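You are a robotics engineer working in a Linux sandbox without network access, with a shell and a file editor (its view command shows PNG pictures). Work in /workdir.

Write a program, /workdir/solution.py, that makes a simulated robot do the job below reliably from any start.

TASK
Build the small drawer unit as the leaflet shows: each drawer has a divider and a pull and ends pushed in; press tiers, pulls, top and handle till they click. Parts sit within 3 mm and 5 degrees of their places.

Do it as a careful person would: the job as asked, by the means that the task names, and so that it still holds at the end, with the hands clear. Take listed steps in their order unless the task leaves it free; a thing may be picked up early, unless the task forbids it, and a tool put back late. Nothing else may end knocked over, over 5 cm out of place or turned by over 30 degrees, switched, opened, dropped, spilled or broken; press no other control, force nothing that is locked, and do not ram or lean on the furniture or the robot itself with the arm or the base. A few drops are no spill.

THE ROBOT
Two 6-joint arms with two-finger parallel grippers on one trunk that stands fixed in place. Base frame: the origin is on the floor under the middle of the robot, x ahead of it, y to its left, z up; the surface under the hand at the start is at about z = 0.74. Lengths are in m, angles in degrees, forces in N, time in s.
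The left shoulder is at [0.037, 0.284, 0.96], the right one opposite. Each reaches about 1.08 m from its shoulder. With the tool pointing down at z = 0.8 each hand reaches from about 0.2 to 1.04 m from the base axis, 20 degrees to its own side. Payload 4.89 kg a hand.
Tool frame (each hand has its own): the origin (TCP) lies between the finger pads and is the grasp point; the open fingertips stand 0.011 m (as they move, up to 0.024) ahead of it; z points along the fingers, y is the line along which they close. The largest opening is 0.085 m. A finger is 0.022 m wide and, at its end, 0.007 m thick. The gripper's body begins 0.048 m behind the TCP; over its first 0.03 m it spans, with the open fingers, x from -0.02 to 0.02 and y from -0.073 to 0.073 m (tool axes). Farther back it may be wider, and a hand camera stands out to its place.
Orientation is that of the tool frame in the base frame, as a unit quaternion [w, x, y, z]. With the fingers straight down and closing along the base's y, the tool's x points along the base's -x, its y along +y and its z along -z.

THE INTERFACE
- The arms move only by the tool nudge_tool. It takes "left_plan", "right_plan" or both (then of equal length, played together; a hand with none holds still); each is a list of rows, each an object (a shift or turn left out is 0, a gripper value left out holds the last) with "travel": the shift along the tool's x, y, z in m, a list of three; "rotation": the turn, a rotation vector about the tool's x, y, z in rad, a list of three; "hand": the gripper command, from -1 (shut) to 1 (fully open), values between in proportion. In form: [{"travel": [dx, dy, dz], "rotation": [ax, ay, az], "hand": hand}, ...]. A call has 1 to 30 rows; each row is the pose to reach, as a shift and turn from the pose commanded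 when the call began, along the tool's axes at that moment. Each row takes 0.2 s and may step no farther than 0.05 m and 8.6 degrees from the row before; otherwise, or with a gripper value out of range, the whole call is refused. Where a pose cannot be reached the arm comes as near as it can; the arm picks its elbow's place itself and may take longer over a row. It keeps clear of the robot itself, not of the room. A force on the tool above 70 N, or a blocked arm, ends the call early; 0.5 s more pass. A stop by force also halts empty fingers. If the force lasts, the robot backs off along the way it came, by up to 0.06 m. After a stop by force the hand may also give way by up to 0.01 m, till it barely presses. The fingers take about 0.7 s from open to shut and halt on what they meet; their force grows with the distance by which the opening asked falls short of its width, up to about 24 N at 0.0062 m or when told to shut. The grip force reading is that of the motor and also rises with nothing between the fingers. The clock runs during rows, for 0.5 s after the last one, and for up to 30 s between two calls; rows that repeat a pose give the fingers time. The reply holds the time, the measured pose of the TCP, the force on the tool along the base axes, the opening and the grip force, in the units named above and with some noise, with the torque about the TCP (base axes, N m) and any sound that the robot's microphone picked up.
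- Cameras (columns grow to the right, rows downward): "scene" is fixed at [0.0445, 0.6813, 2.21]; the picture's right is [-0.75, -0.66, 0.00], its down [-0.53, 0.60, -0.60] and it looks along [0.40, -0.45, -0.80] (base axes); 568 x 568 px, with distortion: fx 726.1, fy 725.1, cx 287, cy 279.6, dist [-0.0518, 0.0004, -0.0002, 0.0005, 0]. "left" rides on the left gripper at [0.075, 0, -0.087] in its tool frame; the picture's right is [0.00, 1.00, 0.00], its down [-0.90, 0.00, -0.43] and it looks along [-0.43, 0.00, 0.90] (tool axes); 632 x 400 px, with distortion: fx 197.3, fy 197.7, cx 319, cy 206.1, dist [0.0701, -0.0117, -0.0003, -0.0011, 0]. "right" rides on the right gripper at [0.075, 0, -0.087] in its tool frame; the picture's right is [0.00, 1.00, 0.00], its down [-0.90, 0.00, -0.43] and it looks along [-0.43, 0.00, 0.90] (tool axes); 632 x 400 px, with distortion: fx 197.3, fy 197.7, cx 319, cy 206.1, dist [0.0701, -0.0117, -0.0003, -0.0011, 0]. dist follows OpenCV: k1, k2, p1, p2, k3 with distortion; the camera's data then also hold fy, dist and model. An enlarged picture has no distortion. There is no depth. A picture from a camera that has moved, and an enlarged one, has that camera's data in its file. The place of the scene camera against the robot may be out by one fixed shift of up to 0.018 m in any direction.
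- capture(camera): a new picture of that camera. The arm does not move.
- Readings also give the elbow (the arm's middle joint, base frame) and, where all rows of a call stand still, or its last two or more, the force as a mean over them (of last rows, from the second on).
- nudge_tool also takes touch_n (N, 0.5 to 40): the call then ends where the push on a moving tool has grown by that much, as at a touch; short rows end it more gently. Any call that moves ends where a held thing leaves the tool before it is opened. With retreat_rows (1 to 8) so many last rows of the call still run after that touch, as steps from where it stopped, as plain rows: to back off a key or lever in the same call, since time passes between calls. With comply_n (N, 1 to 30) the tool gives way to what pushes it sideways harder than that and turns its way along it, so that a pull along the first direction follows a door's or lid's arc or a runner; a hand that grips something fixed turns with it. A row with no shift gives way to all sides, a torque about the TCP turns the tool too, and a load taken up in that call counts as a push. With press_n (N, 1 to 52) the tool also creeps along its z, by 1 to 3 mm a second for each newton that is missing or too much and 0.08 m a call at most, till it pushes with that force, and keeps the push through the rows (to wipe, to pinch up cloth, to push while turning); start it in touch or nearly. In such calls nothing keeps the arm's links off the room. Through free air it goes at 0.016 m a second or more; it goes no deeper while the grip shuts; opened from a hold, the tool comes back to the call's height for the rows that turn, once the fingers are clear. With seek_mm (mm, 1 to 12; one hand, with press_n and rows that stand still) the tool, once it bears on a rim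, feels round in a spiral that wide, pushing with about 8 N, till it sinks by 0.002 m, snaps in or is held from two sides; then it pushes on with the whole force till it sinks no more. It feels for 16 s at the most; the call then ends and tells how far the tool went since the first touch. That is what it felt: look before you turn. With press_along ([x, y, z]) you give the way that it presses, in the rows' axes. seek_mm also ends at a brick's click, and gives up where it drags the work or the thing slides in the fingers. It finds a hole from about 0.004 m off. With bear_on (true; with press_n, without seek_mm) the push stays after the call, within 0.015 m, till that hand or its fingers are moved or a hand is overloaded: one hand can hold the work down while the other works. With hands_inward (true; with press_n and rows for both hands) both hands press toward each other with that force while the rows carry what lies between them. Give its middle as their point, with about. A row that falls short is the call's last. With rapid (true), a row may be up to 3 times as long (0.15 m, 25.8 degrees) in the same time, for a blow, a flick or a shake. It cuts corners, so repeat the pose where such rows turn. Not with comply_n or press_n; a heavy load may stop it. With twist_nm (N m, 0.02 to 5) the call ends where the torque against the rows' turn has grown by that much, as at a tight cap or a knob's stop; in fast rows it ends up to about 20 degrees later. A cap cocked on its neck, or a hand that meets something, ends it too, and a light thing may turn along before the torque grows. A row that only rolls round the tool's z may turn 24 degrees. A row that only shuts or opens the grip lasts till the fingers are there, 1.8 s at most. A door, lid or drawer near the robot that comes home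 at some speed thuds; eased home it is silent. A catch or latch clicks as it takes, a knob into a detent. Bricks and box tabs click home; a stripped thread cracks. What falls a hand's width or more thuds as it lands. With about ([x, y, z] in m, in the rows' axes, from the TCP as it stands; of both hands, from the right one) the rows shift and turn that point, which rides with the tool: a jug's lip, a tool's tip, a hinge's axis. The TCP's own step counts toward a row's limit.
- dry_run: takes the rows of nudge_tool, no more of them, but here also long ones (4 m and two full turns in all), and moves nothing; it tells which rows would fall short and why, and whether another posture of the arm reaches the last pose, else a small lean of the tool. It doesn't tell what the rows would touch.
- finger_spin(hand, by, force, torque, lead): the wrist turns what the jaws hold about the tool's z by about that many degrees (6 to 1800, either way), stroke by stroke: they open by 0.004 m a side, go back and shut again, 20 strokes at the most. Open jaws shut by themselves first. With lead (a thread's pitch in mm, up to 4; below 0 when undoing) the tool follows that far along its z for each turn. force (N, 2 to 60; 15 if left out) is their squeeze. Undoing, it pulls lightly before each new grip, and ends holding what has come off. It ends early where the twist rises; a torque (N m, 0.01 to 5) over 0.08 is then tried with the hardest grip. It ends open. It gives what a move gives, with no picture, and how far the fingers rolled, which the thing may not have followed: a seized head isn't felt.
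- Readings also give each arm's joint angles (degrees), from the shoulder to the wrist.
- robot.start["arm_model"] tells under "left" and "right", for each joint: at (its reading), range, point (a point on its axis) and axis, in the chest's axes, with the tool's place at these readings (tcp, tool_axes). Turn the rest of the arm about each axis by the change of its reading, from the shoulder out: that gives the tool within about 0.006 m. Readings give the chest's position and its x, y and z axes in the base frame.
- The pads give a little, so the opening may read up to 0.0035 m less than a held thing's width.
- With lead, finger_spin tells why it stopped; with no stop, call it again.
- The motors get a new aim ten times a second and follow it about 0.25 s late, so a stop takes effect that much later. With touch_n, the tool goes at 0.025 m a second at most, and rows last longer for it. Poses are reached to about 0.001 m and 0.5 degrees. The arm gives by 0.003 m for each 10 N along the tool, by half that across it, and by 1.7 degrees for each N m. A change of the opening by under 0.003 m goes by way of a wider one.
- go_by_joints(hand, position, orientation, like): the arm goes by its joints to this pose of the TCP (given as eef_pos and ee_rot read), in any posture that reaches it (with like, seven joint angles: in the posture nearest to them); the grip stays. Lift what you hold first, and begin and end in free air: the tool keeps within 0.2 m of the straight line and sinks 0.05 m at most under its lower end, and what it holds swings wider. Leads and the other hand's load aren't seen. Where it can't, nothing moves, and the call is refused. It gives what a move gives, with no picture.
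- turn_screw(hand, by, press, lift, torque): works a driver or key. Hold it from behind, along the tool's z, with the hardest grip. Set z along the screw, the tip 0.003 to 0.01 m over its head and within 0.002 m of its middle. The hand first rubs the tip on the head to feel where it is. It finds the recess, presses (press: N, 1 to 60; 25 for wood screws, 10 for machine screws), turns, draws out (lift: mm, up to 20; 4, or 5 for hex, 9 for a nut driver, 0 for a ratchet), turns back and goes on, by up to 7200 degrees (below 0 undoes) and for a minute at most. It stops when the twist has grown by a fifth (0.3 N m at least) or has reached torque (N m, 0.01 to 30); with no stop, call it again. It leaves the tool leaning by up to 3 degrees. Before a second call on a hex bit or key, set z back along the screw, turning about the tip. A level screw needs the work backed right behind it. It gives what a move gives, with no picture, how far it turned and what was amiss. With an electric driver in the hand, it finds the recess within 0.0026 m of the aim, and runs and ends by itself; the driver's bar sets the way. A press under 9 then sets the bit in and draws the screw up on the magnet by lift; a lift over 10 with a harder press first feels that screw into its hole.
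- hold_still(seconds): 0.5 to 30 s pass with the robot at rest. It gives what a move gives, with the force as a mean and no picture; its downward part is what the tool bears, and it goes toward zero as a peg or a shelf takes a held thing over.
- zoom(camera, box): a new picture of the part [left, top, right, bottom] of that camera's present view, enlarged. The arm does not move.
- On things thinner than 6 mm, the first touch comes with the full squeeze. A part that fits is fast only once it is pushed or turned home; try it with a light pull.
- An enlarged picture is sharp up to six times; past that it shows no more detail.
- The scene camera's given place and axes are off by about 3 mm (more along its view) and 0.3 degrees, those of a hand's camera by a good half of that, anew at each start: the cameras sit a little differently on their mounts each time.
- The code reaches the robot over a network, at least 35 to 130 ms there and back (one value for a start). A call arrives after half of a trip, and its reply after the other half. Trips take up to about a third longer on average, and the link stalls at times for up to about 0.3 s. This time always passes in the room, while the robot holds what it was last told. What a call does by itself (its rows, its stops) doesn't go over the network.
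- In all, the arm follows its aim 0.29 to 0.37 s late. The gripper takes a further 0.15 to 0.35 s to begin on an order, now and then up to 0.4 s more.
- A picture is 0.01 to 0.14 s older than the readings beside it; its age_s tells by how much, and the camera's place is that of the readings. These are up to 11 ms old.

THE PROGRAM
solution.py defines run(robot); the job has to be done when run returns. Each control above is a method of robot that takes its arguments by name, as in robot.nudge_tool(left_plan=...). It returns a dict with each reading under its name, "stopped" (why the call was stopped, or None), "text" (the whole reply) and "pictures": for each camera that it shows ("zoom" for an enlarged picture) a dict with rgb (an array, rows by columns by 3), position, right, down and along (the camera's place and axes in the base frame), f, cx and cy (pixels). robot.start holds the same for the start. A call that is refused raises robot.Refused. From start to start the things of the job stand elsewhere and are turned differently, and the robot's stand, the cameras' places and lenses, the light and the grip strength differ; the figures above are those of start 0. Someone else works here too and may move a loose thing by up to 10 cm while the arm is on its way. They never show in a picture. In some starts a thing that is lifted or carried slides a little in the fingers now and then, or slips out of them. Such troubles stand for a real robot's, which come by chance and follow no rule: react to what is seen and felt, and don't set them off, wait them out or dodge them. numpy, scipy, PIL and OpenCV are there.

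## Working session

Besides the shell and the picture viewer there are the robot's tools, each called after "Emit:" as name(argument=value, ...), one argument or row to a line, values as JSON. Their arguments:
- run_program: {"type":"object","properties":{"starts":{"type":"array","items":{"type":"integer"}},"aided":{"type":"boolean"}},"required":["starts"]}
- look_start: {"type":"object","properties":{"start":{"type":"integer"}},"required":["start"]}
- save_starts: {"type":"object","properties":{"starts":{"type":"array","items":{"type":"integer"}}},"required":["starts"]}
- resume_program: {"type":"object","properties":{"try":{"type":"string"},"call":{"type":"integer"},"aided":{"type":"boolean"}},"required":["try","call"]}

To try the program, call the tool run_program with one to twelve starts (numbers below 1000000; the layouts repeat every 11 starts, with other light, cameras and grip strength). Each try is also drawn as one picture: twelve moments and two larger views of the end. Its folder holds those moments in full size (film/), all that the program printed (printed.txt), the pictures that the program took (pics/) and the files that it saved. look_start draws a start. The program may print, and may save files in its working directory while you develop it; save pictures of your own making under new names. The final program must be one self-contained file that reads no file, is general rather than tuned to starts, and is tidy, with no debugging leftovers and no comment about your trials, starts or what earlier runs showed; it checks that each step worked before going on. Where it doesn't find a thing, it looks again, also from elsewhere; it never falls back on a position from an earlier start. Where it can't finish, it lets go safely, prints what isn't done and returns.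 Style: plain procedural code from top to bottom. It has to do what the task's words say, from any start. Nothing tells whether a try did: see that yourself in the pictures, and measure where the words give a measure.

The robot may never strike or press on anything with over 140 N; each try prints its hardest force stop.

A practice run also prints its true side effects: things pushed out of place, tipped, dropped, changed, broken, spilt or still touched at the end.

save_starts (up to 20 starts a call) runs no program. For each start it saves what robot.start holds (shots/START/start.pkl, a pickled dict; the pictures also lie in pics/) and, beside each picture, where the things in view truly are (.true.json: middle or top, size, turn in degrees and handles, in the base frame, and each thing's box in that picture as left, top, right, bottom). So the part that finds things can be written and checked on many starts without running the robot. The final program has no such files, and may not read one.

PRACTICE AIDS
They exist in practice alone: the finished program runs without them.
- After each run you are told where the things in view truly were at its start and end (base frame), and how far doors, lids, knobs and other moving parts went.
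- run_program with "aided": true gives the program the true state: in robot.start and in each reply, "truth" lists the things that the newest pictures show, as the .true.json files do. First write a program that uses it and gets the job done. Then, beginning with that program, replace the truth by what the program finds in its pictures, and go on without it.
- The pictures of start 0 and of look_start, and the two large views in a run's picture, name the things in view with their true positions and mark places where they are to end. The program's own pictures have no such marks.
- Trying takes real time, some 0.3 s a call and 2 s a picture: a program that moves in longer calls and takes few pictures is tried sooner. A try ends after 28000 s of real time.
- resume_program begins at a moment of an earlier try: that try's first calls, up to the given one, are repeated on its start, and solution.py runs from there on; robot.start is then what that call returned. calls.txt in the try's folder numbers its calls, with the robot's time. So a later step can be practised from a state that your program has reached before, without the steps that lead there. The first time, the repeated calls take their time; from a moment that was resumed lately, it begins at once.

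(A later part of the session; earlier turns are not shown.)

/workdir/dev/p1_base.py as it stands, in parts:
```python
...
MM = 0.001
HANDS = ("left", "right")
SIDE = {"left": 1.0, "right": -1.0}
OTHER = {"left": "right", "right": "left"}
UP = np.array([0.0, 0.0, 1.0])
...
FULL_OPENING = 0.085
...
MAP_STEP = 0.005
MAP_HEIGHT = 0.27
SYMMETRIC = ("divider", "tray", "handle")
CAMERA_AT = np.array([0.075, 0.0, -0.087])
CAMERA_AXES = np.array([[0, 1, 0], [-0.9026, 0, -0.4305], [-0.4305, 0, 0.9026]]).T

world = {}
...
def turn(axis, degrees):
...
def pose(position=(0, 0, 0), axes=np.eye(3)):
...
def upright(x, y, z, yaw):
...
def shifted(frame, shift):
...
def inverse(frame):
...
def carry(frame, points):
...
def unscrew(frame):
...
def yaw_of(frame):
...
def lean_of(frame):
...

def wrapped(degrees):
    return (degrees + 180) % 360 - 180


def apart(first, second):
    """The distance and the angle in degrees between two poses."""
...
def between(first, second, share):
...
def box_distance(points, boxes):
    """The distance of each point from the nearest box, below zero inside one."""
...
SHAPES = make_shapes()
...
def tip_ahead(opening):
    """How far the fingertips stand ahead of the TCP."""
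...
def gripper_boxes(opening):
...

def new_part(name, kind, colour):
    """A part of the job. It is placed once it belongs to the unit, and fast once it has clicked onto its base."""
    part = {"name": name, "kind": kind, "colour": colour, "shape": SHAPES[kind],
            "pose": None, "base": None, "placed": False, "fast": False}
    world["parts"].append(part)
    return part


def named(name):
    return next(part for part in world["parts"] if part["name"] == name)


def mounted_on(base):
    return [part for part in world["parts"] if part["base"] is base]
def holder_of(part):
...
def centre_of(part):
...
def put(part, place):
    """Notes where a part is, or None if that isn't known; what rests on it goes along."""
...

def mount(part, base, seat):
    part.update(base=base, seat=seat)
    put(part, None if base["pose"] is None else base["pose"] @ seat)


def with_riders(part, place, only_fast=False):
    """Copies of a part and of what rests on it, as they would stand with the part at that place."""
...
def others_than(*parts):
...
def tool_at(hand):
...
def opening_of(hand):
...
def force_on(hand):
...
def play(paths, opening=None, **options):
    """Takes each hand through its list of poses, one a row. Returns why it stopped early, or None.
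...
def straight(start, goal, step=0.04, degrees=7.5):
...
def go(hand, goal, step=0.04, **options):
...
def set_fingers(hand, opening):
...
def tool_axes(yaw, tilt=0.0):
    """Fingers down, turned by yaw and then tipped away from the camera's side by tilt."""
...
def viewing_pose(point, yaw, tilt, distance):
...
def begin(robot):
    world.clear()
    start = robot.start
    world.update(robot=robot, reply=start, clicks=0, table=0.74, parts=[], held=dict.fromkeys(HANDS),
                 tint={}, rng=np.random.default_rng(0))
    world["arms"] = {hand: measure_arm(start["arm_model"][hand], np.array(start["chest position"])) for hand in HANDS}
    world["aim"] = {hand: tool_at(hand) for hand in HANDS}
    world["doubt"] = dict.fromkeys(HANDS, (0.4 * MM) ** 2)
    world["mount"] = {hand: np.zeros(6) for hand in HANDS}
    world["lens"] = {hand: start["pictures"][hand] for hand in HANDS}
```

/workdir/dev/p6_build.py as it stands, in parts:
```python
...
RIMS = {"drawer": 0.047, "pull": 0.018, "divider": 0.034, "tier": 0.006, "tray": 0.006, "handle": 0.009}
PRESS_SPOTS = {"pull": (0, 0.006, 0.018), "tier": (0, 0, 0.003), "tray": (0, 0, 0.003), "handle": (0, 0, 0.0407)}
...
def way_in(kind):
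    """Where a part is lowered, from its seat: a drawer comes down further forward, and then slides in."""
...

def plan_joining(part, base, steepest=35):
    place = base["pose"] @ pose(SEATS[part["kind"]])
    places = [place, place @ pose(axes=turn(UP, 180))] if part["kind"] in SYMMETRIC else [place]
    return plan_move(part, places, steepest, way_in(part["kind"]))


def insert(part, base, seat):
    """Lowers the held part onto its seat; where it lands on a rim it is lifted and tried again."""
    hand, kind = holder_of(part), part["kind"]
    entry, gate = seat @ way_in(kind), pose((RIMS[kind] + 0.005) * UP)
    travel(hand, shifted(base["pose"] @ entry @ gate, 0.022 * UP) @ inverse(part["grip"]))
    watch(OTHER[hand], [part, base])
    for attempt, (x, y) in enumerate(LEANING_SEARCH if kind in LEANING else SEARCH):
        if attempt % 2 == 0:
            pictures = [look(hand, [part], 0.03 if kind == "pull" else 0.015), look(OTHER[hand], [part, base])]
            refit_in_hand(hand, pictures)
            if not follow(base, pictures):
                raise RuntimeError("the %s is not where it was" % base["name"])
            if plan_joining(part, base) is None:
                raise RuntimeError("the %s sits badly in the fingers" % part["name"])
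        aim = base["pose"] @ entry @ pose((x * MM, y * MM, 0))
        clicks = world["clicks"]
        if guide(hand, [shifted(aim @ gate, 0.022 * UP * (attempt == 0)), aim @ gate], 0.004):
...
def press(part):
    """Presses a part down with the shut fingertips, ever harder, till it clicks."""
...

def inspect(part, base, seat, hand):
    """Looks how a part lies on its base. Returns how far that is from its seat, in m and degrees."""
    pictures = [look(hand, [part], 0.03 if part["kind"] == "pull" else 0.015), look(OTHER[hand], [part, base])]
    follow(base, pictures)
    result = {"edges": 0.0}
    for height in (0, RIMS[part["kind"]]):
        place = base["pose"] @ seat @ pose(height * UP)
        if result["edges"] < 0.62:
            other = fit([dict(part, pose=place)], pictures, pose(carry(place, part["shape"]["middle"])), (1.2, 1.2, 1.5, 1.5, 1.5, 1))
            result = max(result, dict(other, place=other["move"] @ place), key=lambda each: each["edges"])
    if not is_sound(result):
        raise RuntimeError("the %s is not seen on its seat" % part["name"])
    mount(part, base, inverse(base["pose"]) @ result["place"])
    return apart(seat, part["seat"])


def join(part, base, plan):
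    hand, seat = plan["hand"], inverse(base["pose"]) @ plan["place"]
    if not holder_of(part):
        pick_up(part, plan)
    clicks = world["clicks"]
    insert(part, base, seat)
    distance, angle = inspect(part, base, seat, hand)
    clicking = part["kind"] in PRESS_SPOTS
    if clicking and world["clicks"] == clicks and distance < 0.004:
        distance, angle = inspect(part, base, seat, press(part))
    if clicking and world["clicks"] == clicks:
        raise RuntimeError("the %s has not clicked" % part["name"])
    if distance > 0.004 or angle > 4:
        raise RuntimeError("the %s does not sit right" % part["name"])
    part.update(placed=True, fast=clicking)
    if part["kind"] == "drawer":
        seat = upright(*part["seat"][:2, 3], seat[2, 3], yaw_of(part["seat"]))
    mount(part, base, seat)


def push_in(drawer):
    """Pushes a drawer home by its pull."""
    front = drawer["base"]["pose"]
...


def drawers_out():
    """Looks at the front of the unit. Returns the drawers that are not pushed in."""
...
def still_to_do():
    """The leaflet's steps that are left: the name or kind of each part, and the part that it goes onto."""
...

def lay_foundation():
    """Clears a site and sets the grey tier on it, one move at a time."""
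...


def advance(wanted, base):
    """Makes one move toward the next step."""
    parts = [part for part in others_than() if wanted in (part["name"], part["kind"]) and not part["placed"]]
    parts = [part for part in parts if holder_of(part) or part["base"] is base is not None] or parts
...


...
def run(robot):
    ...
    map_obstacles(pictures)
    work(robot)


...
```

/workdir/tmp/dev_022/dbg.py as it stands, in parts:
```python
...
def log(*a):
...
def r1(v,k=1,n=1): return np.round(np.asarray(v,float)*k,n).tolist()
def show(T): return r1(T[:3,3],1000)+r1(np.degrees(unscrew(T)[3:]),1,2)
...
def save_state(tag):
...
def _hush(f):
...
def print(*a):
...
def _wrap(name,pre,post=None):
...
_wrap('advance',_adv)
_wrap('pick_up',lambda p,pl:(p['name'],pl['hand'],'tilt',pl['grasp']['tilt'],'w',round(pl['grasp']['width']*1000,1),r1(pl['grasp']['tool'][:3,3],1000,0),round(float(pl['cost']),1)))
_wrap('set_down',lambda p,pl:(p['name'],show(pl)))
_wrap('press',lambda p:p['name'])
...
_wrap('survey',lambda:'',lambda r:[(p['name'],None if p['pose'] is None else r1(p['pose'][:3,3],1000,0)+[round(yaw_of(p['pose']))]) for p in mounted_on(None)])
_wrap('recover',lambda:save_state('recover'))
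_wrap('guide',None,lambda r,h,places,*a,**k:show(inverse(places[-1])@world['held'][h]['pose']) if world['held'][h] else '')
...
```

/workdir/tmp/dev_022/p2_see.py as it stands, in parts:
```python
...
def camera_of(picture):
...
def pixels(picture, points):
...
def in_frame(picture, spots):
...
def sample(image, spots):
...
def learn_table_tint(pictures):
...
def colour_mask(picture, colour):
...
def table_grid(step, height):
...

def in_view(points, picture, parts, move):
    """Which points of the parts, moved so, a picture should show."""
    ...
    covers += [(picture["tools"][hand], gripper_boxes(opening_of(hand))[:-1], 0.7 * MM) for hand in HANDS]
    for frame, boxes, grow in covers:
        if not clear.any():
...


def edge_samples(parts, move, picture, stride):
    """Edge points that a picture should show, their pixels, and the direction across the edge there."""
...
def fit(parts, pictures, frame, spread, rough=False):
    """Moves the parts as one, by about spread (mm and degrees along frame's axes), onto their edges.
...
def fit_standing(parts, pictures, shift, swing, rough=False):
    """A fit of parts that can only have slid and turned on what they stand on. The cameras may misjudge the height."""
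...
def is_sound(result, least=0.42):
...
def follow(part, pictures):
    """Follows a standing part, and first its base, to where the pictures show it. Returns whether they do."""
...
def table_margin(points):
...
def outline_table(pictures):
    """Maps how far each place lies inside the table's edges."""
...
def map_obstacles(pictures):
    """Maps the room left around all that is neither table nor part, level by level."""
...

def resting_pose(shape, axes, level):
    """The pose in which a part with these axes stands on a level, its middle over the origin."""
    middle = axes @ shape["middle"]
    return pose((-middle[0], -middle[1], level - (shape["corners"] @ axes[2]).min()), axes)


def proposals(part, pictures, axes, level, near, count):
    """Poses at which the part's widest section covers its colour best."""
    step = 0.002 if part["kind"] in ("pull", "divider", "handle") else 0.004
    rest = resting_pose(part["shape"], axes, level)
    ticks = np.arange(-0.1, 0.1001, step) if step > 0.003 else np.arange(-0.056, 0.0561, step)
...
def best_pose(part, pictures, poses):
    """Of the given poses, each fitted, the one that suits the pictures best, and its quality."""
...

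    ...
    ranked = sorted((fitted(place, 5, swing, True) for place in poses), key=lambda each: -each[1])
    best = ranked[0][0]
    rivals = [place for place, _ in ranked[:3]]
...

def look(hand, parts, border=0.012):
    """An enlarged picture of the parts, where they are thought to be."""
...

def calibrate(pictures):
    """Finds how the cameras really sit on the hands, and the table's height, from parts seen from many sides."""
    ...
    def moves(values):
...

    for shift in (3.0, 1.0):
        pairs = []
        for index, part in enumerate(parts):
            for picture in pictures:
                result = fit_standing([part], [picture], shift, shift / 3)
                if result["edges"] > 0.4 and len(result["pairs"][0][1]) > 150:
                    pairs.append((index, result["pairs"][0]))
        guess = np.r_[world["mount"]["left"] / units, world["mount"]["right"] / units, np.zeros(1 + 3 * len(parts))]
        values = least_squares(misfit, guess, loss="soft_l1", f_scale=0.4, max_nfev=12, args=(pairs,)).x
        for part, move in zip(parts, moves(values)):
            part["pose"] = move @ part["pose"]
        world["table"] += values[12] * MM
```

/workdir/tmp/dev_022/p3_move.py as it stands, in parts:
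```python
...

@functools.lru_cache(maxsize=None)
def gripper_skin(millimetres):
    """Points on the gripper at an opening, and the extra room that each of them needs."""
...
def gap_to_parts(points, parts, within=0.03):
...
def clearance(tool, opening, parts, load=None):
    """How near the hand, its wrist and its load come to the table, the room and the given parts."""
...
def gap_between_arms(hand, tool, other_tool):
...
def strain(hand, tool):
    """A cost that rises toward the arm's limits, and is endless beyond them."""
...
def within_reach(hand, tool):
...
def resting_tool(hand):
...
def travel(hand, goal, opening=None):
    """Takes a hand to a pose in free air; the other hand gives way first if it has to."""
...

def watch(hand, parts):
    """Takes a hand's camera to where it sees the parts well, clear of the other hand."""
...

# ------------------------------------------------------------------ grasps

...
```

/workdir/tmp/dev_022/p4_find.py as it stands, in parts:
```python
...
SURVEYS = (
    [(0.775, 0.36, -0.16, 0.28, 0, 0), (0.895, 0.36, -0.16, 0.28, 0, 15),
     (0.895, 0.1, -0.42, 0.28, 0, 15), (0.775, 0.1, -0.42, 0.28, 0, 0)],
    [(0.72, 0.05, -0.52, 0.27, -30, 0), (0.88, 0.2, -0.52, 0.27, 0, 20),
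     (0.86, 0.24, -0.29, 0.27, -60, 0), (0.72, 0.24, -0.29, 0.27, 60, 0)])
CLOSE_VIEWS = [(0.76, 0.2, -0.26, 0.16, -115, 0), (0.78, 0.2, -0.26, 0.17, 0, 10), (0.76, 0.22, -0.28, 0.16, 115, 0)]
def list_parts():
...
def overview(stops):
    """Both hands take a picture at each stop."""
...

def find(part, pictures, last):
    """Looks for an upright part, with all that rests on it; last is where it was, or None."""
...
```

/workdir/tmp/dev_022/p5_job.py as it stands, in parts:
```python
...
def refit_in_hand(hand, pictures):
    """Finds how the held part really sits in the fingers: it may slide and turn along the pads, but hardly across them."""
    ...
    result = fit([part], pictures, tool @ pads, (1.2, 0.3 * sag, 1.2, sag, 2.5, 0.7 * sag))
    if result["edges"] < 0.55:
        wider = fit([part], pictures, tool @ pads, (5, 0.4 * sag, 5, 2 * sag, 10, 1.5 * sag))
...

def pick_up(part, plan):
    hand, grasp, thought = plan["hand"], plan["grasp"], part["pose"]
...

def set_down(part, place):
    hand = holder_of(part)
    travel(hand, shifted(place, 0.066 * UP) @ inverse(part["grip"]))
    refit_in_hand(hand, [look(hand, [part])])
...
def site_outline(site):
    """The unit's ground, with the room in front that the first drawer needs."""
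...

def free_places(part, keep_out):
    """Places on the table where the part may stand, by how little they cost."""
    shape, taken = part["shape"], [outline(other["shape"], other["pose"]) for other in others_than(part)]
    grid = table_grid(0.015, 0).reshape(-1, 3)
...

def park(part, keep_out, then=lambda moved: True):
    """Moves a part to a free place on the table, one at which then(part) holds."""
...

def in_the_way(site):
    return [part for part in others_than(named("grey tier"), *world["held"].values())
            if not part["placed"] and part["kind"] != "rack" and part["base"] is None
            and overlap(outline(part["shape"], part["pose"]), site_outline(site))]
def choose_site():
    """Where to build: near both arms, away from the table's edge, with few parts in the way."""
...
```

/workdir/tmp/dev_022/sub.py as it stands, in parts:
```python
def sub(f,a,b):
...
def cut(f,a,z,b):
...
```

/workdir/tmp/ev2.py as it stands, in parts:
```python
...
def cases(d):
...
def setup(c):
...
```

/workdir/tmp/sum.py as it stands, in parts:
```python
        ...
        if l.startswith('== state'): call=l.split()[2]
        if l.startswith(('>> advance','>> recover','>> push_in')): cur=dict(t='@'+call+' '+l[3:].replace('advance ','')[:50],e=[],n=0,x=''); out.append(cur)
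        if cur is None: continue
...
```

```bash
cd /workdir && grep -n "handle = make_shape" -B3 -A9 dev/p1_base.py && cat > tmp/loc.py <<'EOF'
import sys; sys.argv=['x']; sys.path.insert(0,'tmp')
from ev2 import *
for d in sorted(glob.glob('runs/022*')):
    out=[]
    for c in cases(d):
        if not re.search('tier|tray|handle',c['name']): continue
        part,base,h,pics=setup(c)
        try: refit_in_hand(h,pics)
        except RuntimeError: pass
        follow(base,pics); F=base['pose']
        r=fit([base],pics,F,(.8,.8,.8,0,0,.3)); m=unscrew(inverse(F)@r['move']@F)
        out.append('%s e%.2f %s'%(c['name'][:3],r['edges'],np.r_[m[:3]*1000,np.degrees(m[5])].round(1).tolist()))
    print(d[9:],*out,flush=True)
EOF
python tmp/loc.py
```

```text
191-        rods=[((x, 0, 4), (x, 0, 13), 6.5) for x in (-30, 30)])
192-    posts = [(x, low, high, radius) for x in (-30, 30) for low, high, radius in ((9, 31.4, 5.5), (0, 9, 2.5))]
193-    bar = [np.array(corner) for corner in itertools.product((-34, 34), (-3.3, 3.3), (33.4, 38.7))]
194:    handle = make_shape(
195-        [], cores=[(-36, 36, -3.3, 3.3, 33.4, 38.7), (-34, 34, -5.3, 5.3, 33.4, 38.7), (-34, 34, -3.3, 3.3, 31.4, 40.7)]
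196-        + [(x - a * radius, x + a * radius, -b * radius, b * radius, low, high + 2)
197-           for x, low, high, radius in posts for a, b in ((0.88, 0.42), (0.42, 0.88))],
198-        lines=[line for x, low, _, radius in posts for line in arc(x, 0, low, radius)],
199-        rods=[((x, 0, low), (x, 0, high), radius) for x, low, high, radius in posts]
200-        + [(a, b, 2) for a, b in itertools.combinations(bar, 2) if (a != b).sum() == 1], step=1.2)
201-    rack = make_shape([(-40, 40, -20, 130, 0, 16)])
202-    return {"tier": tier, "drawer": drawer, "pull": pull, "divider": divider, "tray": tray, "handle": handle, "rack": rack}
203-
start15 pur e0.57 [-0.5, 0.0, 0.6, -0.0] yel e0.63 [0.1, -0.1, -1.2, -0.0] top e0.75 [0.0, -0.1, -0.3, 0.0] han e0.56 [-0.0, 0.0, 0.1, 0.0]
start19 pur e0.64 [-0.0, 0.0, -0.7, -0.0] yel e0.72 [0.0, 0.0, -0.5, 0.0] top e0.76 [0.0, 0.0, -0.5, 0.0] han e0.69 [-0.1, -0.1, 1.2, -0.0]
start21 pur e0.74 [-0.0, -0.0, -0.5, -0.0] yel e0.67 [-0.1, -0.0, 0.1, 0.0] top e0.74 [0.1, 0.0, -0.0, 0.0] han e0.76 [-0.1, 0.1, 0.6, 0.0]
start23 pur e0.62 [-0.3, -0.0, -1.1, -0.0] yel e0.68 [0.0, -0.1, -0.8, 0.0] top e0.77 [-0.0, 0.0, -0.5, 0.0] han e0.75 [-0.0, 0.2, 0.7, -0.0]
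start24 pur e0.62 [-0.0, 0.0, -0.6, -0.0] yel e0.65 [-0.6, 0.1, -1.0, -0.1] top e0.69 [-0.0, -0.0, -0.3, 0.0] han e0.72 [-0.3, -0.1, 0.9, -0.0]
start25 pur e0.62 [-0.0, 0.0, -0.8, -0.0] yel e0.66 [-0.1, -0.1, -0.8, 0.0]
start26 pur e0.59 [-0.2, 0.1, -0.6, -0.1] yel e0.72 [-0.0, 0.0, -0.2, 0.0] top e0.84 [0.0, -0.1, 0.1, 0.0] han e0.74 [0.1, 0.2, 0.3, -0.0]
start27 pur e0.63 [0.0, -0.0, -0.5, 0.0] yel e0.68 [-0.0, -0.0, -0.5, 0.0] top e0.68 [0.1, -0.0, 0.0, -0.0] han e0.76 [-0.1, 0.1, 0.9, 0.0]
```

```bash
cd /workdir && grep -h "  best" runs/022*/log.txt runs/021*/log.txt | awk '{n=$2; if($3=="tier"||$3=="tray") n=$2"_"$3; q=substr($NF,2); a[n]=a[n]" "q} END{for(k in a) print k, a[k]}' | python -c "
import sys,numpy as np
for l in sys.stdin:
    k,*v=l.split(); v=np.array(v,float); print(k,len(v),np.sort(v)[:8],np.median(v))"; grep -n "left the tool" -A3 runs/022_start25/log.txt | cut -c1-220 | head -12; grep -n "lean_of" dev/p*.py
```

```text
pull 65 [0.   0.   0.   0.   0.   0.   0.28 0.34] 0.5
purple_tier 16 [0.44 0.47 0.48 0.48 0.49 0.51 0.54 0.55] 0.55
yellow_tier 25 [0.42 0.45 0.51 0.51 0.53 0.55 0.56 0.61] 0.64
top_tray 35 [0.47 0.52 0.54 0.56 0.57 0.59 0.6  0.6 ] 0.68
drawer 57 [0.51 0.53 0.53 0.55 0.56 0.56 0.56 0.57] 0.65
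grey_tier 38 [0.15 0.2  0.33 0.34 0.35 0.35 0.36 0.36] 0.4
handle 35 [0.47 0.5  0.51 0.51 0.53 0.54 0.55 0.57] 0.63
rack 38 [0.49 0.55 0.57 0.58 0.58 0.59 0.6  0.61] 0.71
203:#142 t321.7 r[16] [669.4, -201.3, 876.7] F[0.7, 0.3, 0.2] o0.0  STOP:stopped in row 10 (right hand): the held thing left the tool; the commanded pose is now the measured one heard: thud
204:PRINT Trouble: the right hand was stopped on its way: stopped in row 10 (right hand): the held thing left the tool; the commanded pose is now the measured one
205-  File "solution.py", line 1414, in join
206-    ~~~~~~^^^^^^^^^^^^^^^^^^
207-    travel(hand, shifted(base["pose"] @ entry @ gate, 0.022 * UP) @ inverse(part["grip"]))
--
353:#240 t544.7 r[18] [636.5, 19.0, 923.8] F[1.0, 0.4, -0.2] o0.1  STOP:stopped in row 18 (right hand): the held thing left the tool; the commanded pose is now the measured one heard: thud
354:PRINT Trouble: the right hand was stopped on its way: stopped in row 18 (right hand): the held thing left the tool; the commanded pose is now the measured one
355-  File "solution.py", line 1414, in join
356-    ~~~~~~^^^^^^^^^^^^^^^^^^
357-    travel(hand, shifted(base["pose"] @ entry @ gate, 0.022 * UP) @ inverse(part["grip"]))
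dev/p1_base.py:77:def lean_of(frame):
```

```bash
cd /workdir && cat > tmp/ed.py <<'EOF'
import sys; sys.path.insert(0,'dev')
from sub import *
# ---- p1
cut('p1_base.py','def lean_of','def wrapped','''def lean_of(tools):
    """How far one or many tools point away from straight down, in degrees."""
    return np.degrees(np.arccos(np.clip(-tools[..., 2, 2], -1, 1)))


def spun(frame, centre, axis, degrees):
    return pose(centre, turn(axis, degrees)) @ pose(-np.asarray(centre)) @ frame


''')
cut('p1_base.py','def new_part','def named','''def new_part(name, kind, colour):
    """A part of the job.

    It is placed once it belongs to the unit, fast once it has clicked onto its
    base, and astray from when it has fallen till it is picked up again.
    """
    part = {"name": name, "kind": kind, "colour": colour, "shape": SHAPES[kind],
            "pose": None, "last": None, "base": None, "placed": False, "fast": False, "astray": False}
    world["parts"].append(part)
    return part


''')
sub('p1_base.py','''def mount(part, base, seat):''','''def lose(part):
    part.update(last=part["pose"], base=None)
    put(part, None)


def mount(part, base, seat):''')
sub('p1_base.py','''tint={}, rng=''','''tint={}, setbacks=0, rng=''')
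sub('p1_base.py','''SYMMETRIC = ("divider", "tray", "handle")
''','''SYMMETRIC = ("divider", "tray", "handle")
TWO_FACED = ("tier", "drawer", "rack")
STEADY = ("tier", "drawer", "tray", "pull")
''')
# ---- p2
cut('p2_see.py','def in_view','    for frame, boxes, grow in covers','''def covers_in(picture, parts):
    """All that may hide the parts in a picture: its frame, its boxes, how much to grow them, and its colour."""
    return ([(picture["tools"][holder_of(other)] @ other["grip"] if holder_of(other) else other["pose"],
              other["shape"]["boxes"], -0.06 * MM, other["colour"]) for other in others_than(*parts)]
            + [(picture["tools"][hand], gripper_boxes(opening_of(hand))[:-1], 0.7 * MM, "grey") for hand in HANDS])


def in_view(points, picture, parts, move):
    """Which points of the parts, moved so, a picture should show."""
    eye = camera_of(picture)[:3, 3]
    clear = in_frame(picture, pixels(picture, points))
    own = [(move @ part["pose"], part["shape"]["boxes"], -0.06 * MM, part["colour"]) for part in parts]
''')
sub('p2_see.py','for frame, boxes, grow in covers:','for frame, boxes, grow, _ in own + covers_in(picture, parts):')
cut('p2_see.py','    best = ranked[0][0]','def look','''    best = max((fitted(place, 2, 3, False) for place, _ in ranked[:3]), key=lambda each: each[1])
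    if part["kind"] not in TWO_FACED or part["placed"]:
        return best
    centre = carry(best[0], part["shape"]["middle"])
    return max((fitted(spun(best[0], centre, UP, yaw), 1.5, 1.5, False) for yaw in (0, 180)), key=lambda each: each[1])


''')
cut('p2_see.py','def calibrate','    parts = [','''def calibrate(pictures, shift):
    """Finds how the cameras really sit on the hands, and the table's height, from parts seen from many sides."""
''')
cut('p2_see.py','    for shift in (3.0, 1.0):',None,'''    pairs = []
    for index, part in enumerate(parts):
        for picture in pictures:
            result = fit_standing([part], [picture], shift, shift / 3)
            if result["edges"] > 0.4 and len(result["pairs"][0][1]) > 150:
                pairs.append((index, result["pairs"][0]))
    guess = np.r_[world["mount"]["left"] / units, world["mount"]["right"] / units, np.zeros(1 + 3 * len(parts))]
    values = least_squares(misfit, guess, loss="soft_l1", f_scale=0.4, max_nfev=12, args=(pairs,)).x
    for part, move in zip(parts, moves(values)):
        part["pose"] = move @ part["pose"]
    for part in others_than(*parts):
        part["pose"] = shifted(part["pose"], values[12] * MM * UP)
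    world["table"] += values[12] * MM
''')
# ---- p3
cut('p3_move.py','def watch','# ------------------------------------------------------------------ grasps','''def viewpoint(hand, parts, earlier=()):
    """The cost and the pose of a hand whose camera sees the parts well, unlike in earlier pictures, or None."""
    point = np.mean([centre_of(part) for part in parts], axis=0)
    other = OTHER[hand]
    lens = {"hand": hand, "f": 200.0, "cx": 316, "cy": 200, "rgb": np.zeros((400, 632))}
    options = []
    for distance, tilt, yaw in itertools.product((0.31, 0.36, 0.42), (25, 0, -15, 45) if earlier else (25, 0), range(0, 360, 30)):
        tool = viewing_pose(point, yaw, tilt, distance)
        if (np.isinf(strain(hand, tool)) or gap_between_arms(hand, tool, world["aim"][other]) < 0.05
                or clearance(tool, opening_of(hand), others_than()) < 0.015):
            continue
        view = dict(lens, tools={hand: tool, other: tool_at(other)})
        shares = [len(edge_samples([part], np.eye(4), view, 4)[0]) * 4 / len(part["shape"]["points"]) for part in parts]
        shift, angle = apart(world["aim"][hand], tool)
        sameness = sum(np.exp(6 * (camera_of(view)[:3, 2] @ camera_of(picture)[:3, 2] - 1)) for picture in earlier)
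        options.append((0.3 * shift + 0.001 * angle + 0.2 * strain(hand, tool) - 0.004 * tilt * (not earlier) + 2 * distance
                        - 0.3 * np.log(np.array(shares) + 0.02).mean() + sameness, tool))
    return min(options, key=lambda option: option[0], default=None)


def watch(hand, parts):
    best = viewpoint(hand, parts)
    if best:
        travel(hand, best[1])


''')
cut('p3_move.py','@functools.lru_cache(maxsize=None)\ndef grasps_of',None,'''def rescue_sites(kind):
    """Where a fallen part may be pinched, from whatever side: the middle in mm, the axis, the width."""
    sites = {
        "tier": [((side * 47.5, y, z), 0, 3) for side in (-1, 1) for y in (-25, 0, 25) for z in (22, 32)]
        + [((x, 63.5, 26), 1, 3) for x in (-22, 0, 22)] + [((x, -48, 1.5), 2, 3) for x in (-20, 20)],
        "drawer": [((side * 43.8, y, 18), 0, 2.4) for side in (-1, 1) for y in (-35, -10, 36)]
        + [((x, side * 61.8, 14), 1, 2.4) for side in (-1, 1) for x in (-22, 0, 22)],
        "pull": [((0, 7, 9), 0, 31.8), ((0, -5, 9), 0, 13.5), ((0, 0, 9), 1, 24), ((0, -3, 9), 2, 17.8)],
        "divider": [((x, 0, 15), 2, 30) for x in (-30, -20, 20, 30)] + [((x, 0, 15), 1, 2.9) for x in (-28, 0, 28)],
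        "tray": [((x, side * 63.5, 8), 1, 3) for side in (-1, 1) for x in (-22, 0, 22)]
        + [((side * 47.5, y, 8), 0, 3) for side in (-1, 1) for y in (-25, 25)],
        "handle": [((0, 0, 28), 0, 71.4), ((0, 0, 36), 1, 10.6), ((0, 0, 36), 2, 9.3)]}
    return sites[kind]


def make_grasps(kind, trials):
    """Of the trials, each the fingertips' middle, the tool's axes, a width and a cost, those at which the open fingers fit."""
    grasps = []
    for tip, axes, width, cost in trials:
        opening = min(FULL_OPENING, (width + 11) * MM)
        tool = pose(tip * MM - axes[:, 2] * tip_ahead(width * MM), axes)
        points, extra = gripper_skin(round(opening / MM))
        if (box_distance(carry(tool, points), SHAPES[kind]["boxes"]) - extra / 2).min() > 0.0012:
            grasps.append({"tool": tool, "width": width * MM, "opening": opening, "cost": cost})
    return grasps


@functools.lru_cache(maxsize=None)
def grasps_of(kind):
    """The tool poses, in the part's frame, at which an upright part is taken."""
    return make_grasps(kind, [(point + 9 * abs(np.sin(np.radians(tilt))) * UP, tool_axes(yaw + 90 * (axis == 0), tilt), width, cost)
                              for point, axis, width, cost in pinch_sites(kind) for yaw in (0, 180) for tilt in range(-60, 61, 5)])


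@functools.lru_cache(maxsize=None)
def rescue_grasps_of(kind):
    trials = []
    for (point, axis, width), side, angle in itertools.product(rescue_sites(kind), (-1, 1), range(0, 360, 15)):
        across = side * np.eye(3)[axis]
        along = turn(across, angle) @ np.roll(across, 1)
        axes = np.c_[np.cross(across, along), across, along]
        trials += [(point + depth * along, axes, width, 2 - depth / 3) for depth in (-1.5, 2, 5)]
    return make_grasps(kind, trials)


def lifted(part, place, tool):
    """The tool drawn up along its pads, till its fingertips are over the part at that place and over all loose parts."""
    top = max(carry(place, part["shape"]["corners"])[:, 2].max() + 0.012, world["table"] + 0.068)
    way = UP - tool[2, 1] * tool[:3, 1]
    return shifted(tool, way / max(way[2], 0.3) * max(0.02, top - carry(tool, gripper_skin(20)[0])[:, 2].min()))


def fingers_fit(part, place, grasp, parts):
    """Whether the open hand gets down to its grasp on a part at that place, and up again."""
    tool = place @ grasp["tool"]
    top = lifted(part, place, tool)
    return all(clearance(between(tool, top, share), grasp["opening"], parts + [dict(part, pose=place)] * (share > 0)) > 0.0016
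               for share in (0, 0.3, 0.6, 1))


def ways_to_pick(part, rescue):
    """The hands that may take a part, their grasps, and what each pair costs. Setbacks shuffle the costs a little."""
    if holder_of(part):
        return [holder_of(part)], [dict(part["grasp"], tool=inverse(part["grip"]))], np.zeros((1, 1))
    grasps = grasps_of(part["kind"]) + (rescue_grasps_of(part["kind"]) if rescue else [])
    grasps = [grasp for grasp in grasps if lean_of(part["pose"] @ grasp["tool"]) < 62]
    picks = part["pose"] @ np.reshape([grasp["tool"] for grasp in grasps], (-1, 4, 4))
    costs = np.array([np.array([grasp["cost"] for grasp in grasps]) + lean_of(picks) / 20 + 2 * np.maximum(0, -SIDE[hand] * picks[:, 1, 3])
                      + np.maximum(strain(hand, picks), strain(hand, shifted(picks, 0.07 * UP))) for hand in HANDS])
    return HANDS, grasps, costs + world["rng"].random(costs.shape) * max(0, world["setbacks"] - 1)


def plan_move(part, places, steepest=62, on_the_way=np.eye(4), extra=0.0, rescue=False):
    """The best hand, grasp and place for taking a part to one of the places, or None."""
    hands, grasps, pick_costs = ways_to_pick(part, rescue)
    tools = np.reshape([grasp["tool"] for grasp in grasps], (-1, 4, 4))
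    picks, puts = part["pose"] @ tools, np.array(places)[:, None] @ tools
    hovers = (np.array(places) @ on_the_way)[:, None] @ tools
    swings = np.arccos(np.clip(((picks[..., :3, :3] * puts[..., :3, :3]).sum((-1, -2)) - 1) / 2, -1, 1))
    leans = np.where(lean_of(puts) < steepest + 12 * bool(holder_of(part)), lean_of(puts), np.inf)
    costs = np.array([cost + np.reshape(extra, (-1, 1)) + swings / 7 + leans / 30
                      + np.maximum(strain(hand, puts), strain(hand, shifted(hovers, 0.06 * UP)))
                      for hand, cost in zip(hands, pick_costs)])
    parts, can_pick, tests = others_than(part), {}, 0
    for index in np.argsort(costs, axis=None):
        h, p, g = np.unravel_index(index, costs.shape)
        if np.isinf(costs[h, p, g]) or tests > 600:
            break
        if g not in can_pick:
            can_pick[g] = holder_of(part) or fingers_fit(part, part["pose"], grasps[g], parts)
        if can_pick[g]:
            tests += 1
            if all(fingers_fit(part, place, grasps[g], parts) for place in (places[p], places[p] @ on_the_way)):
                return {"hand": hands[h], "grasp": grasps[g], "place": places[p], "cost": costs[h, p, g]}
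    return None


def hands_fit(part, first, second):
    """Whether one hand can come to its grasp on a part, and leave it again, while the other one holds its own."""
    for still, moving in ((first, second), (second, first)):
        points, boxes = gripper_skin(round(moving["opening"] / MM))[0], gripper_boxes(still["opening"])
        for back in (0, 0.015, 0.04, 0.08):
            skin = carry(moving["tool"] @ pose(-back * UP), points)
            if (box_distance(carry(inverse(still["tool"]), skin), boxes).min() < 0.007
                    or back and box_distance(skin, part["shape"]["boxes"]).min() < 0.0016):
                return False
    return True


def meeting_place(part, giver, first, second):
    """A pose of the part in the air at which both hands, each from its own side, have their grasps on it, or None."""
    places = np.tile(np.eye(4), (20000, 1, 1))
    places[:, :3, :3] = Rotation.random(len(places), 0).as_matrix()
    middles = world["rng"].uniform((0.68, -0.2, world["table"] + 0.12), (0.9, 0.2, world["table"] + 0.34), (len(places), 3))
    places[:, :3, 3] = middles - places[:, :3, :3] @ part["shape"]["middle"]
    costs = 6 * middles[:, 2] + 30 * np.maximum(0, 0.12 - table_margin(middles))
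    for hand, grasp in ((giver, first), (OTHER[giver], second)):
        tools = places @ grasp["tool"]
        costs += strain(hand, tools) + strain(hand, tools @ pose(-0.15 * UP)) + (lean_of(tools) / 45) ** 2
        costs[(lean_of(tools) > 72) | (SIDE[hand] * tools[:, 1, 2] > -0.3)] = np.inf
    for index in np.argsort(costs)[:40]:
        load = dict(part, grip=inverse(first["tool"]))
        if np.isfinite(costs[index]) and all(clearance(places[index] @ grasp["tool"], grasp["opening"], others_than(part), held) > 0.02
                                             for grasp, held in ((first, load), (second, None))):
            return places[index]
    return None


def plan_handover(part):
    """A way to pick a part up as it lies and to pass it to the other hand, which takes it by its top, or None."""
    hands, grasps, costs = ways_to_pick(part, True)
    seconds = [grasp for grasp in grasps_of(part["kind"]) if round(lean_of(grasp["tool"])) in (0, 15, 30, 45)]
    seconds.sort(key=lambda grasp: grasp["cost"] + lean_of(grasp["tool"]) / 12)
    tests = 0
    for index in np.argsort(costs, axis=None):
        h, g = np.unravel_index(index, costs.shape)
        if np.isinf(costs[h, g]) or tests > 40:
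            break
        if holder_of(part) or fingers_fit(part, part["pose"], grasps[g], others_than(part)):
            tests += 1
            for second in seconds:
                if -0.8 < second["tool"][:3, 2] @ grasps[g]["tool"][:3, 2] < 0.6 and hands_fit(part, grasps[g], second):
                    place = meeting_place(part, hands[h], grasps[g], second)
                    if place is not None:
                        return {"hand": hands[h], "grasp": grasps[g], "place": place, "second": second}
    return None
''')
# ---- p4
cut('p4_find.py','def find',None,'''def find(part, pictures):
    """Looks for an upright part, with all that rests on it."""
    rack, last = named("rack"), part["last"]
    if part["placed"]:
        top = max((copy for copy in with_riders(part, np.eye(4)) if copy["kind"] in ("tier", "drawer", "tray")),
                  key=lambda copy: copy["pose"][2, 3])
        tops = proposals(top, pictures, world["table"] + top["pose"][2, 3], (last[:3, 3], 0.15), 8)
        poses = [min((place @ pose(axes=turn(UP, yaw)) @ inverse(top["pose"]) for yaw in (0, 180)),
                     key=lambda each: apart(last, each)[1]) for place in tops]
    elif part["kind"] == "handle" and rack["pose"] is not None:
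        holes = rack["pose"] @ pose((0, 0.107, 0.007))
        poses = [holes] + proposals(part, pictures, world["table"] + 0.016, (holes[:3, 3], 0.06), 8)
    else:
        poses = proposals(part, pictures, world["table"], ((0.9, 0.0), 1.0), 12)
    place, quality = best_pose(part, pictures, poses)
    if quality > 0.2:
        put(part, place)


def confirm(part, pictures):
    """Checks that a part, and what lies loose on it, is about where it was; if not, it is lost."""
    place, quality = best_pose(part, pictures, [part["pose"]])
    if quality < 0.2:
        return lose(part)
    put(part, place)
    if part["base"] is not None:
        part["seat"] = inverse(part["base"]["pose"]) @ place


# ------------------------------------------------------------- fallen parts

def silhouette(picture, frame, boxes):
    mask = np.zeros(picture["rgb"].shape[:2], np.uint8)
    corners = boxes[:, [(x, y, z) for x in (0, 1) for y in (2, 3) for z in (4, 5)]]
    for spots in np.clip(8 * pixels(picture, carry(frame, corners)), -1e6, 1e6).astype(np.int32):
        cv2.fillConvexPoly(mask, cv2.convexHull(spots), 1, shift=3)
    return mask > 0


def evidence(picture, part):
    """A picture at half its size that holds 1 where only the part explains a colour, -1 where it isn't, 0 where it may hide."""
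    values = 2 * colour_mask(picture, part["colour"]) - 1
    for frame, boxes, _, colour in covers_in(picture, [part]):
        covered = silhouette(picture, frame, boxes + 0.002 * np.tile((-1, 1), 3))
        alike = colour == part["colour"] or {colour, part["colour"]} in ({"white", "grey"}, {"wood", "yellow"})
        values[covered] = 0 if alike else np.maximum(values[covered], 0)
    return {"hand": picture["hand"], "tools": picture["tools"], "rgb": cv2.pyrDown(values),
            "f": picture["f"] / 2, "cx": picture["cx"] / 2, "cy": picture["cy"] / 2}


def likely_spots(part, views):
    """Points over the table at which all views show the part's colour, the likeliest first."""
    heights, levels = np.arange(0.003, 0.2, 0.01), []
    for height in heights:
        ground = table_grid(MAP_STEP, height)
        total, count = 0, 0
        for view in views:
            spots = pixels(view, ground)
            total, count = total + in_frame(view, spots) * sample(view["rgb"], spots), count + in_frame(view, spots)
        free = (world["margin"] > 0) & (world["room"][..., int(height / MAP_STEP)] > 0)
        levels.append(free * np.maximum(0, total / (count + 1)) ** 2)
    size = np.linalg.norm(part["shape"]["high"] - part["shape"]["low"])
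    field = ndimage.gaussian_filter(np.dstack(levels), (size / 6 / MAP_STEP, size / 6 / MAP_STEP, 0.6))
    found = []
    while len(found) < 3 and field.max() > 0.01:
        i, j, k = np.unravel_index(field.argmax(), field.shape)
        found.append(table_grid(MAP_STEP, heights[k])[i, j])
        field[np.linalg.norm((ground - found[-1])[..., :2], axis=2) < size / 2 + 0.02] = 0
    return found


def match_outlines(part, views, spot):
    """Poses near the spot, in any turn, at which the part's outline covers its colour best, the best first."""
    shape, rng = part["shape"], world["rng"]

    def tried(axes, middle):
        place = pose(middle - axes @ shape["middle"], axes)
        place = shifted(place, max(0, world["table"] - carry(place, shape["boxes"].reshape(-1, 3, 2).mean(2))[:, 2].min()) * UP)
        return sum(view["rgb"][silhouette(view, place, shape["boxes"])].sum() / view["f"] ** 2 for view in views), place

    def improved(best, shift, swing, count):
        for scale in np.geomspace(1, 0.25, count):
            step = scale * rng.standard_normal(6) * (rng.random(6) < 0.6)
            best = max(best, tried(Rotation.from_rotvec(np.radians(swing) * step[3:]).as_matrix() @ best[1][:3, :3],
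                                   carry(best[1], shape["middle"]) + shift * step[:3]), key=lambda each: each[0])
        return best

    turns = [turn(UP, yaw) @ turn(axis, angle) for yaw in range(0, 360, 20)
             for axis, angle in (((1, 0, 0), 0), ((1, 0, 0), 90), ((1, 0, 0), 180), ((1, 0, 0), 270), ((0, 1, 0), 90))]
    found = [tried(axes, spot) for axes in turns + list(Rotation.random(200, 0).as_matrix())]
    for keep, shift, swing, count in ((40, 0.008, 14, 40), (10, 0.004, 8, 150)):
        found = [improved(each, shift, swing, count) for each in sorted(found, key=lambda each: -each[0])[:keep]]
    return [place for _, place in sorted(found, key=lambda each: -each[0])]


def fit_freely(part, pictures, poses):
    """Of the poses and their half turns, each fitted in every way, the one that suits the pictures best, and its quality."""
    def fitted(place, shift, swing, rough):
        result = fit([dict(part, pose=place)], pictures, pose(carry(place, part["shape"]["middle"])), [shift] * 3 + [swing] * 3, rough)
        return result["move"] @ place, result["quality"]

    def half_turns(place):
        return [place] + [spun(place, carry(place, part["shape"]["middle"]), axis, 180) for axis in place[:3, :3].T]

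    swing = 5 if part["kind"] == "pull" else 2.5
    ranked = sorted((fitted(each, 3, swing, True) for place in poses[:6] for each in half_turns(place)), key=lambda each: -each[1])
    best = max((fitted(place, 1.5, swing / 2, False) for place, _ in ranked[:4]), key=lambda each: each[1])
    return max((fitted(place, 1.5, swing / 2, False) for place in half_turns(best[0])), key=lambda each: each[1])


def hunt(part, pictures):
    """Looks closely, from several sides, wherever a missing part's colour shows; the part may lie in any way."""
    far_views = [evidence(picture, part) for picture in pictures]
    for spot in likely_spots(part, far_views):
        marker, close = dict(part, pose=pose(spot - part["shape"]["middle"])), []
        for _ in range(4):
            options = [(viewpoint(hand, [marker], close), hand) for hand in HANDS]
            if any(view for view, _ in options):
                (_, tool), hand = min((option for option in options if option[0]), key=lambda option: option[0][0])
                travel(hand, tool)
                close.append(look(hand, [marker], 0.045))
        views = [evidence(picture, part) for picture in close]
        spot = min(likely_spots(part, views + far_views) or [spot], key=lambda each: np.linalg.norm(each - spot))
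        place, quality = fit_freely(part, close, match_outlines(part, views, spot))
        if quality > 0.25:
            part["astray"] = True
            return put(part, place)


def survey():
    """Finds out where every part is, looking from more places if one is missing. Returns the pictures."""
    pictures = overview(SURVEYS[0])
    if not world["tint"]:
        learn_table_tint(pictures)
        outline_table(pictures)
    for part in mounted_on(None):
        if part["pose"] is not None and not holder_of(part):
            confirm(part, pictures)
    for stops in ([], SURVEYS[1]):
        missing = [part for part in mounted_on(None) if part["pose"] is None and not part["astray"]]
        pictures += overview(stops) if missing else []
        for part in missing:
            find(part, pictures)
    for part in mounted_on(None):
        if part["placed"] and part["pose"] is None:
            put(part, part["last"])
    for part in others_than():
        if part["base"] is not None and not part["placed"]:
            confirm(part, pictures)
    return pictures
''')
sub('p2_see.py','''def resting_pose(shape, axes, level):
    """The pose in which a part with these axes stands on a level, its middle over the origin."""
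    middle = axes @ shape["middle"]
    return pose((-middle[0], -middle[1], level - (shape["corners"] @ axes[2]).min()), axes)


def proposals(part, pictures, axes, level, near, count):
    """Poses at which the part's widest section covers its colour best."""''','''def proposals(part, pictures, level, near, count):
    """Upright poses on a level, within a circle, at which the part's widest section covers its colour best."""''')
sub('p2_see.py','rest = resting_pose(part["shape"], axes, level)','rest = pose(level * UP - part["shape"]["middle"] * (1, 1, 0))')
# ---- p5
sub('p5_job.py','''    if not is_sound(result):
        raise RuntimeError("the %s is not seen in the fingers" % part["name"])
    part["pose"] = result["move"] @ part["pose"]
    part["grip"] = inverse(tool) @ part["pose"]
''','''    if not is_sound(result):
        raise RuntimeError("the %s is not seen in the fingers" % part["name"])
    part["pose"] = result["move"] @ part["pose"]
    part["grip"] = inverse(tool) @ part["pose"]


def check_front(hand, pictures):
    """Makes sure, before it goes in, that the held part's front is where it was thought to be."""
    part = world["held"][hand]
    about = pose(axes=turn(UP, 180))
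    same, other = (fit([dict(part, pose=place)], pictures, place, (0.6, 0.6, 0.6, 0.3, 0.3, 0.3))["quality"]
                   for place in (part["pose"], part["pose"] @ about))
    if other > 1.04 * same:
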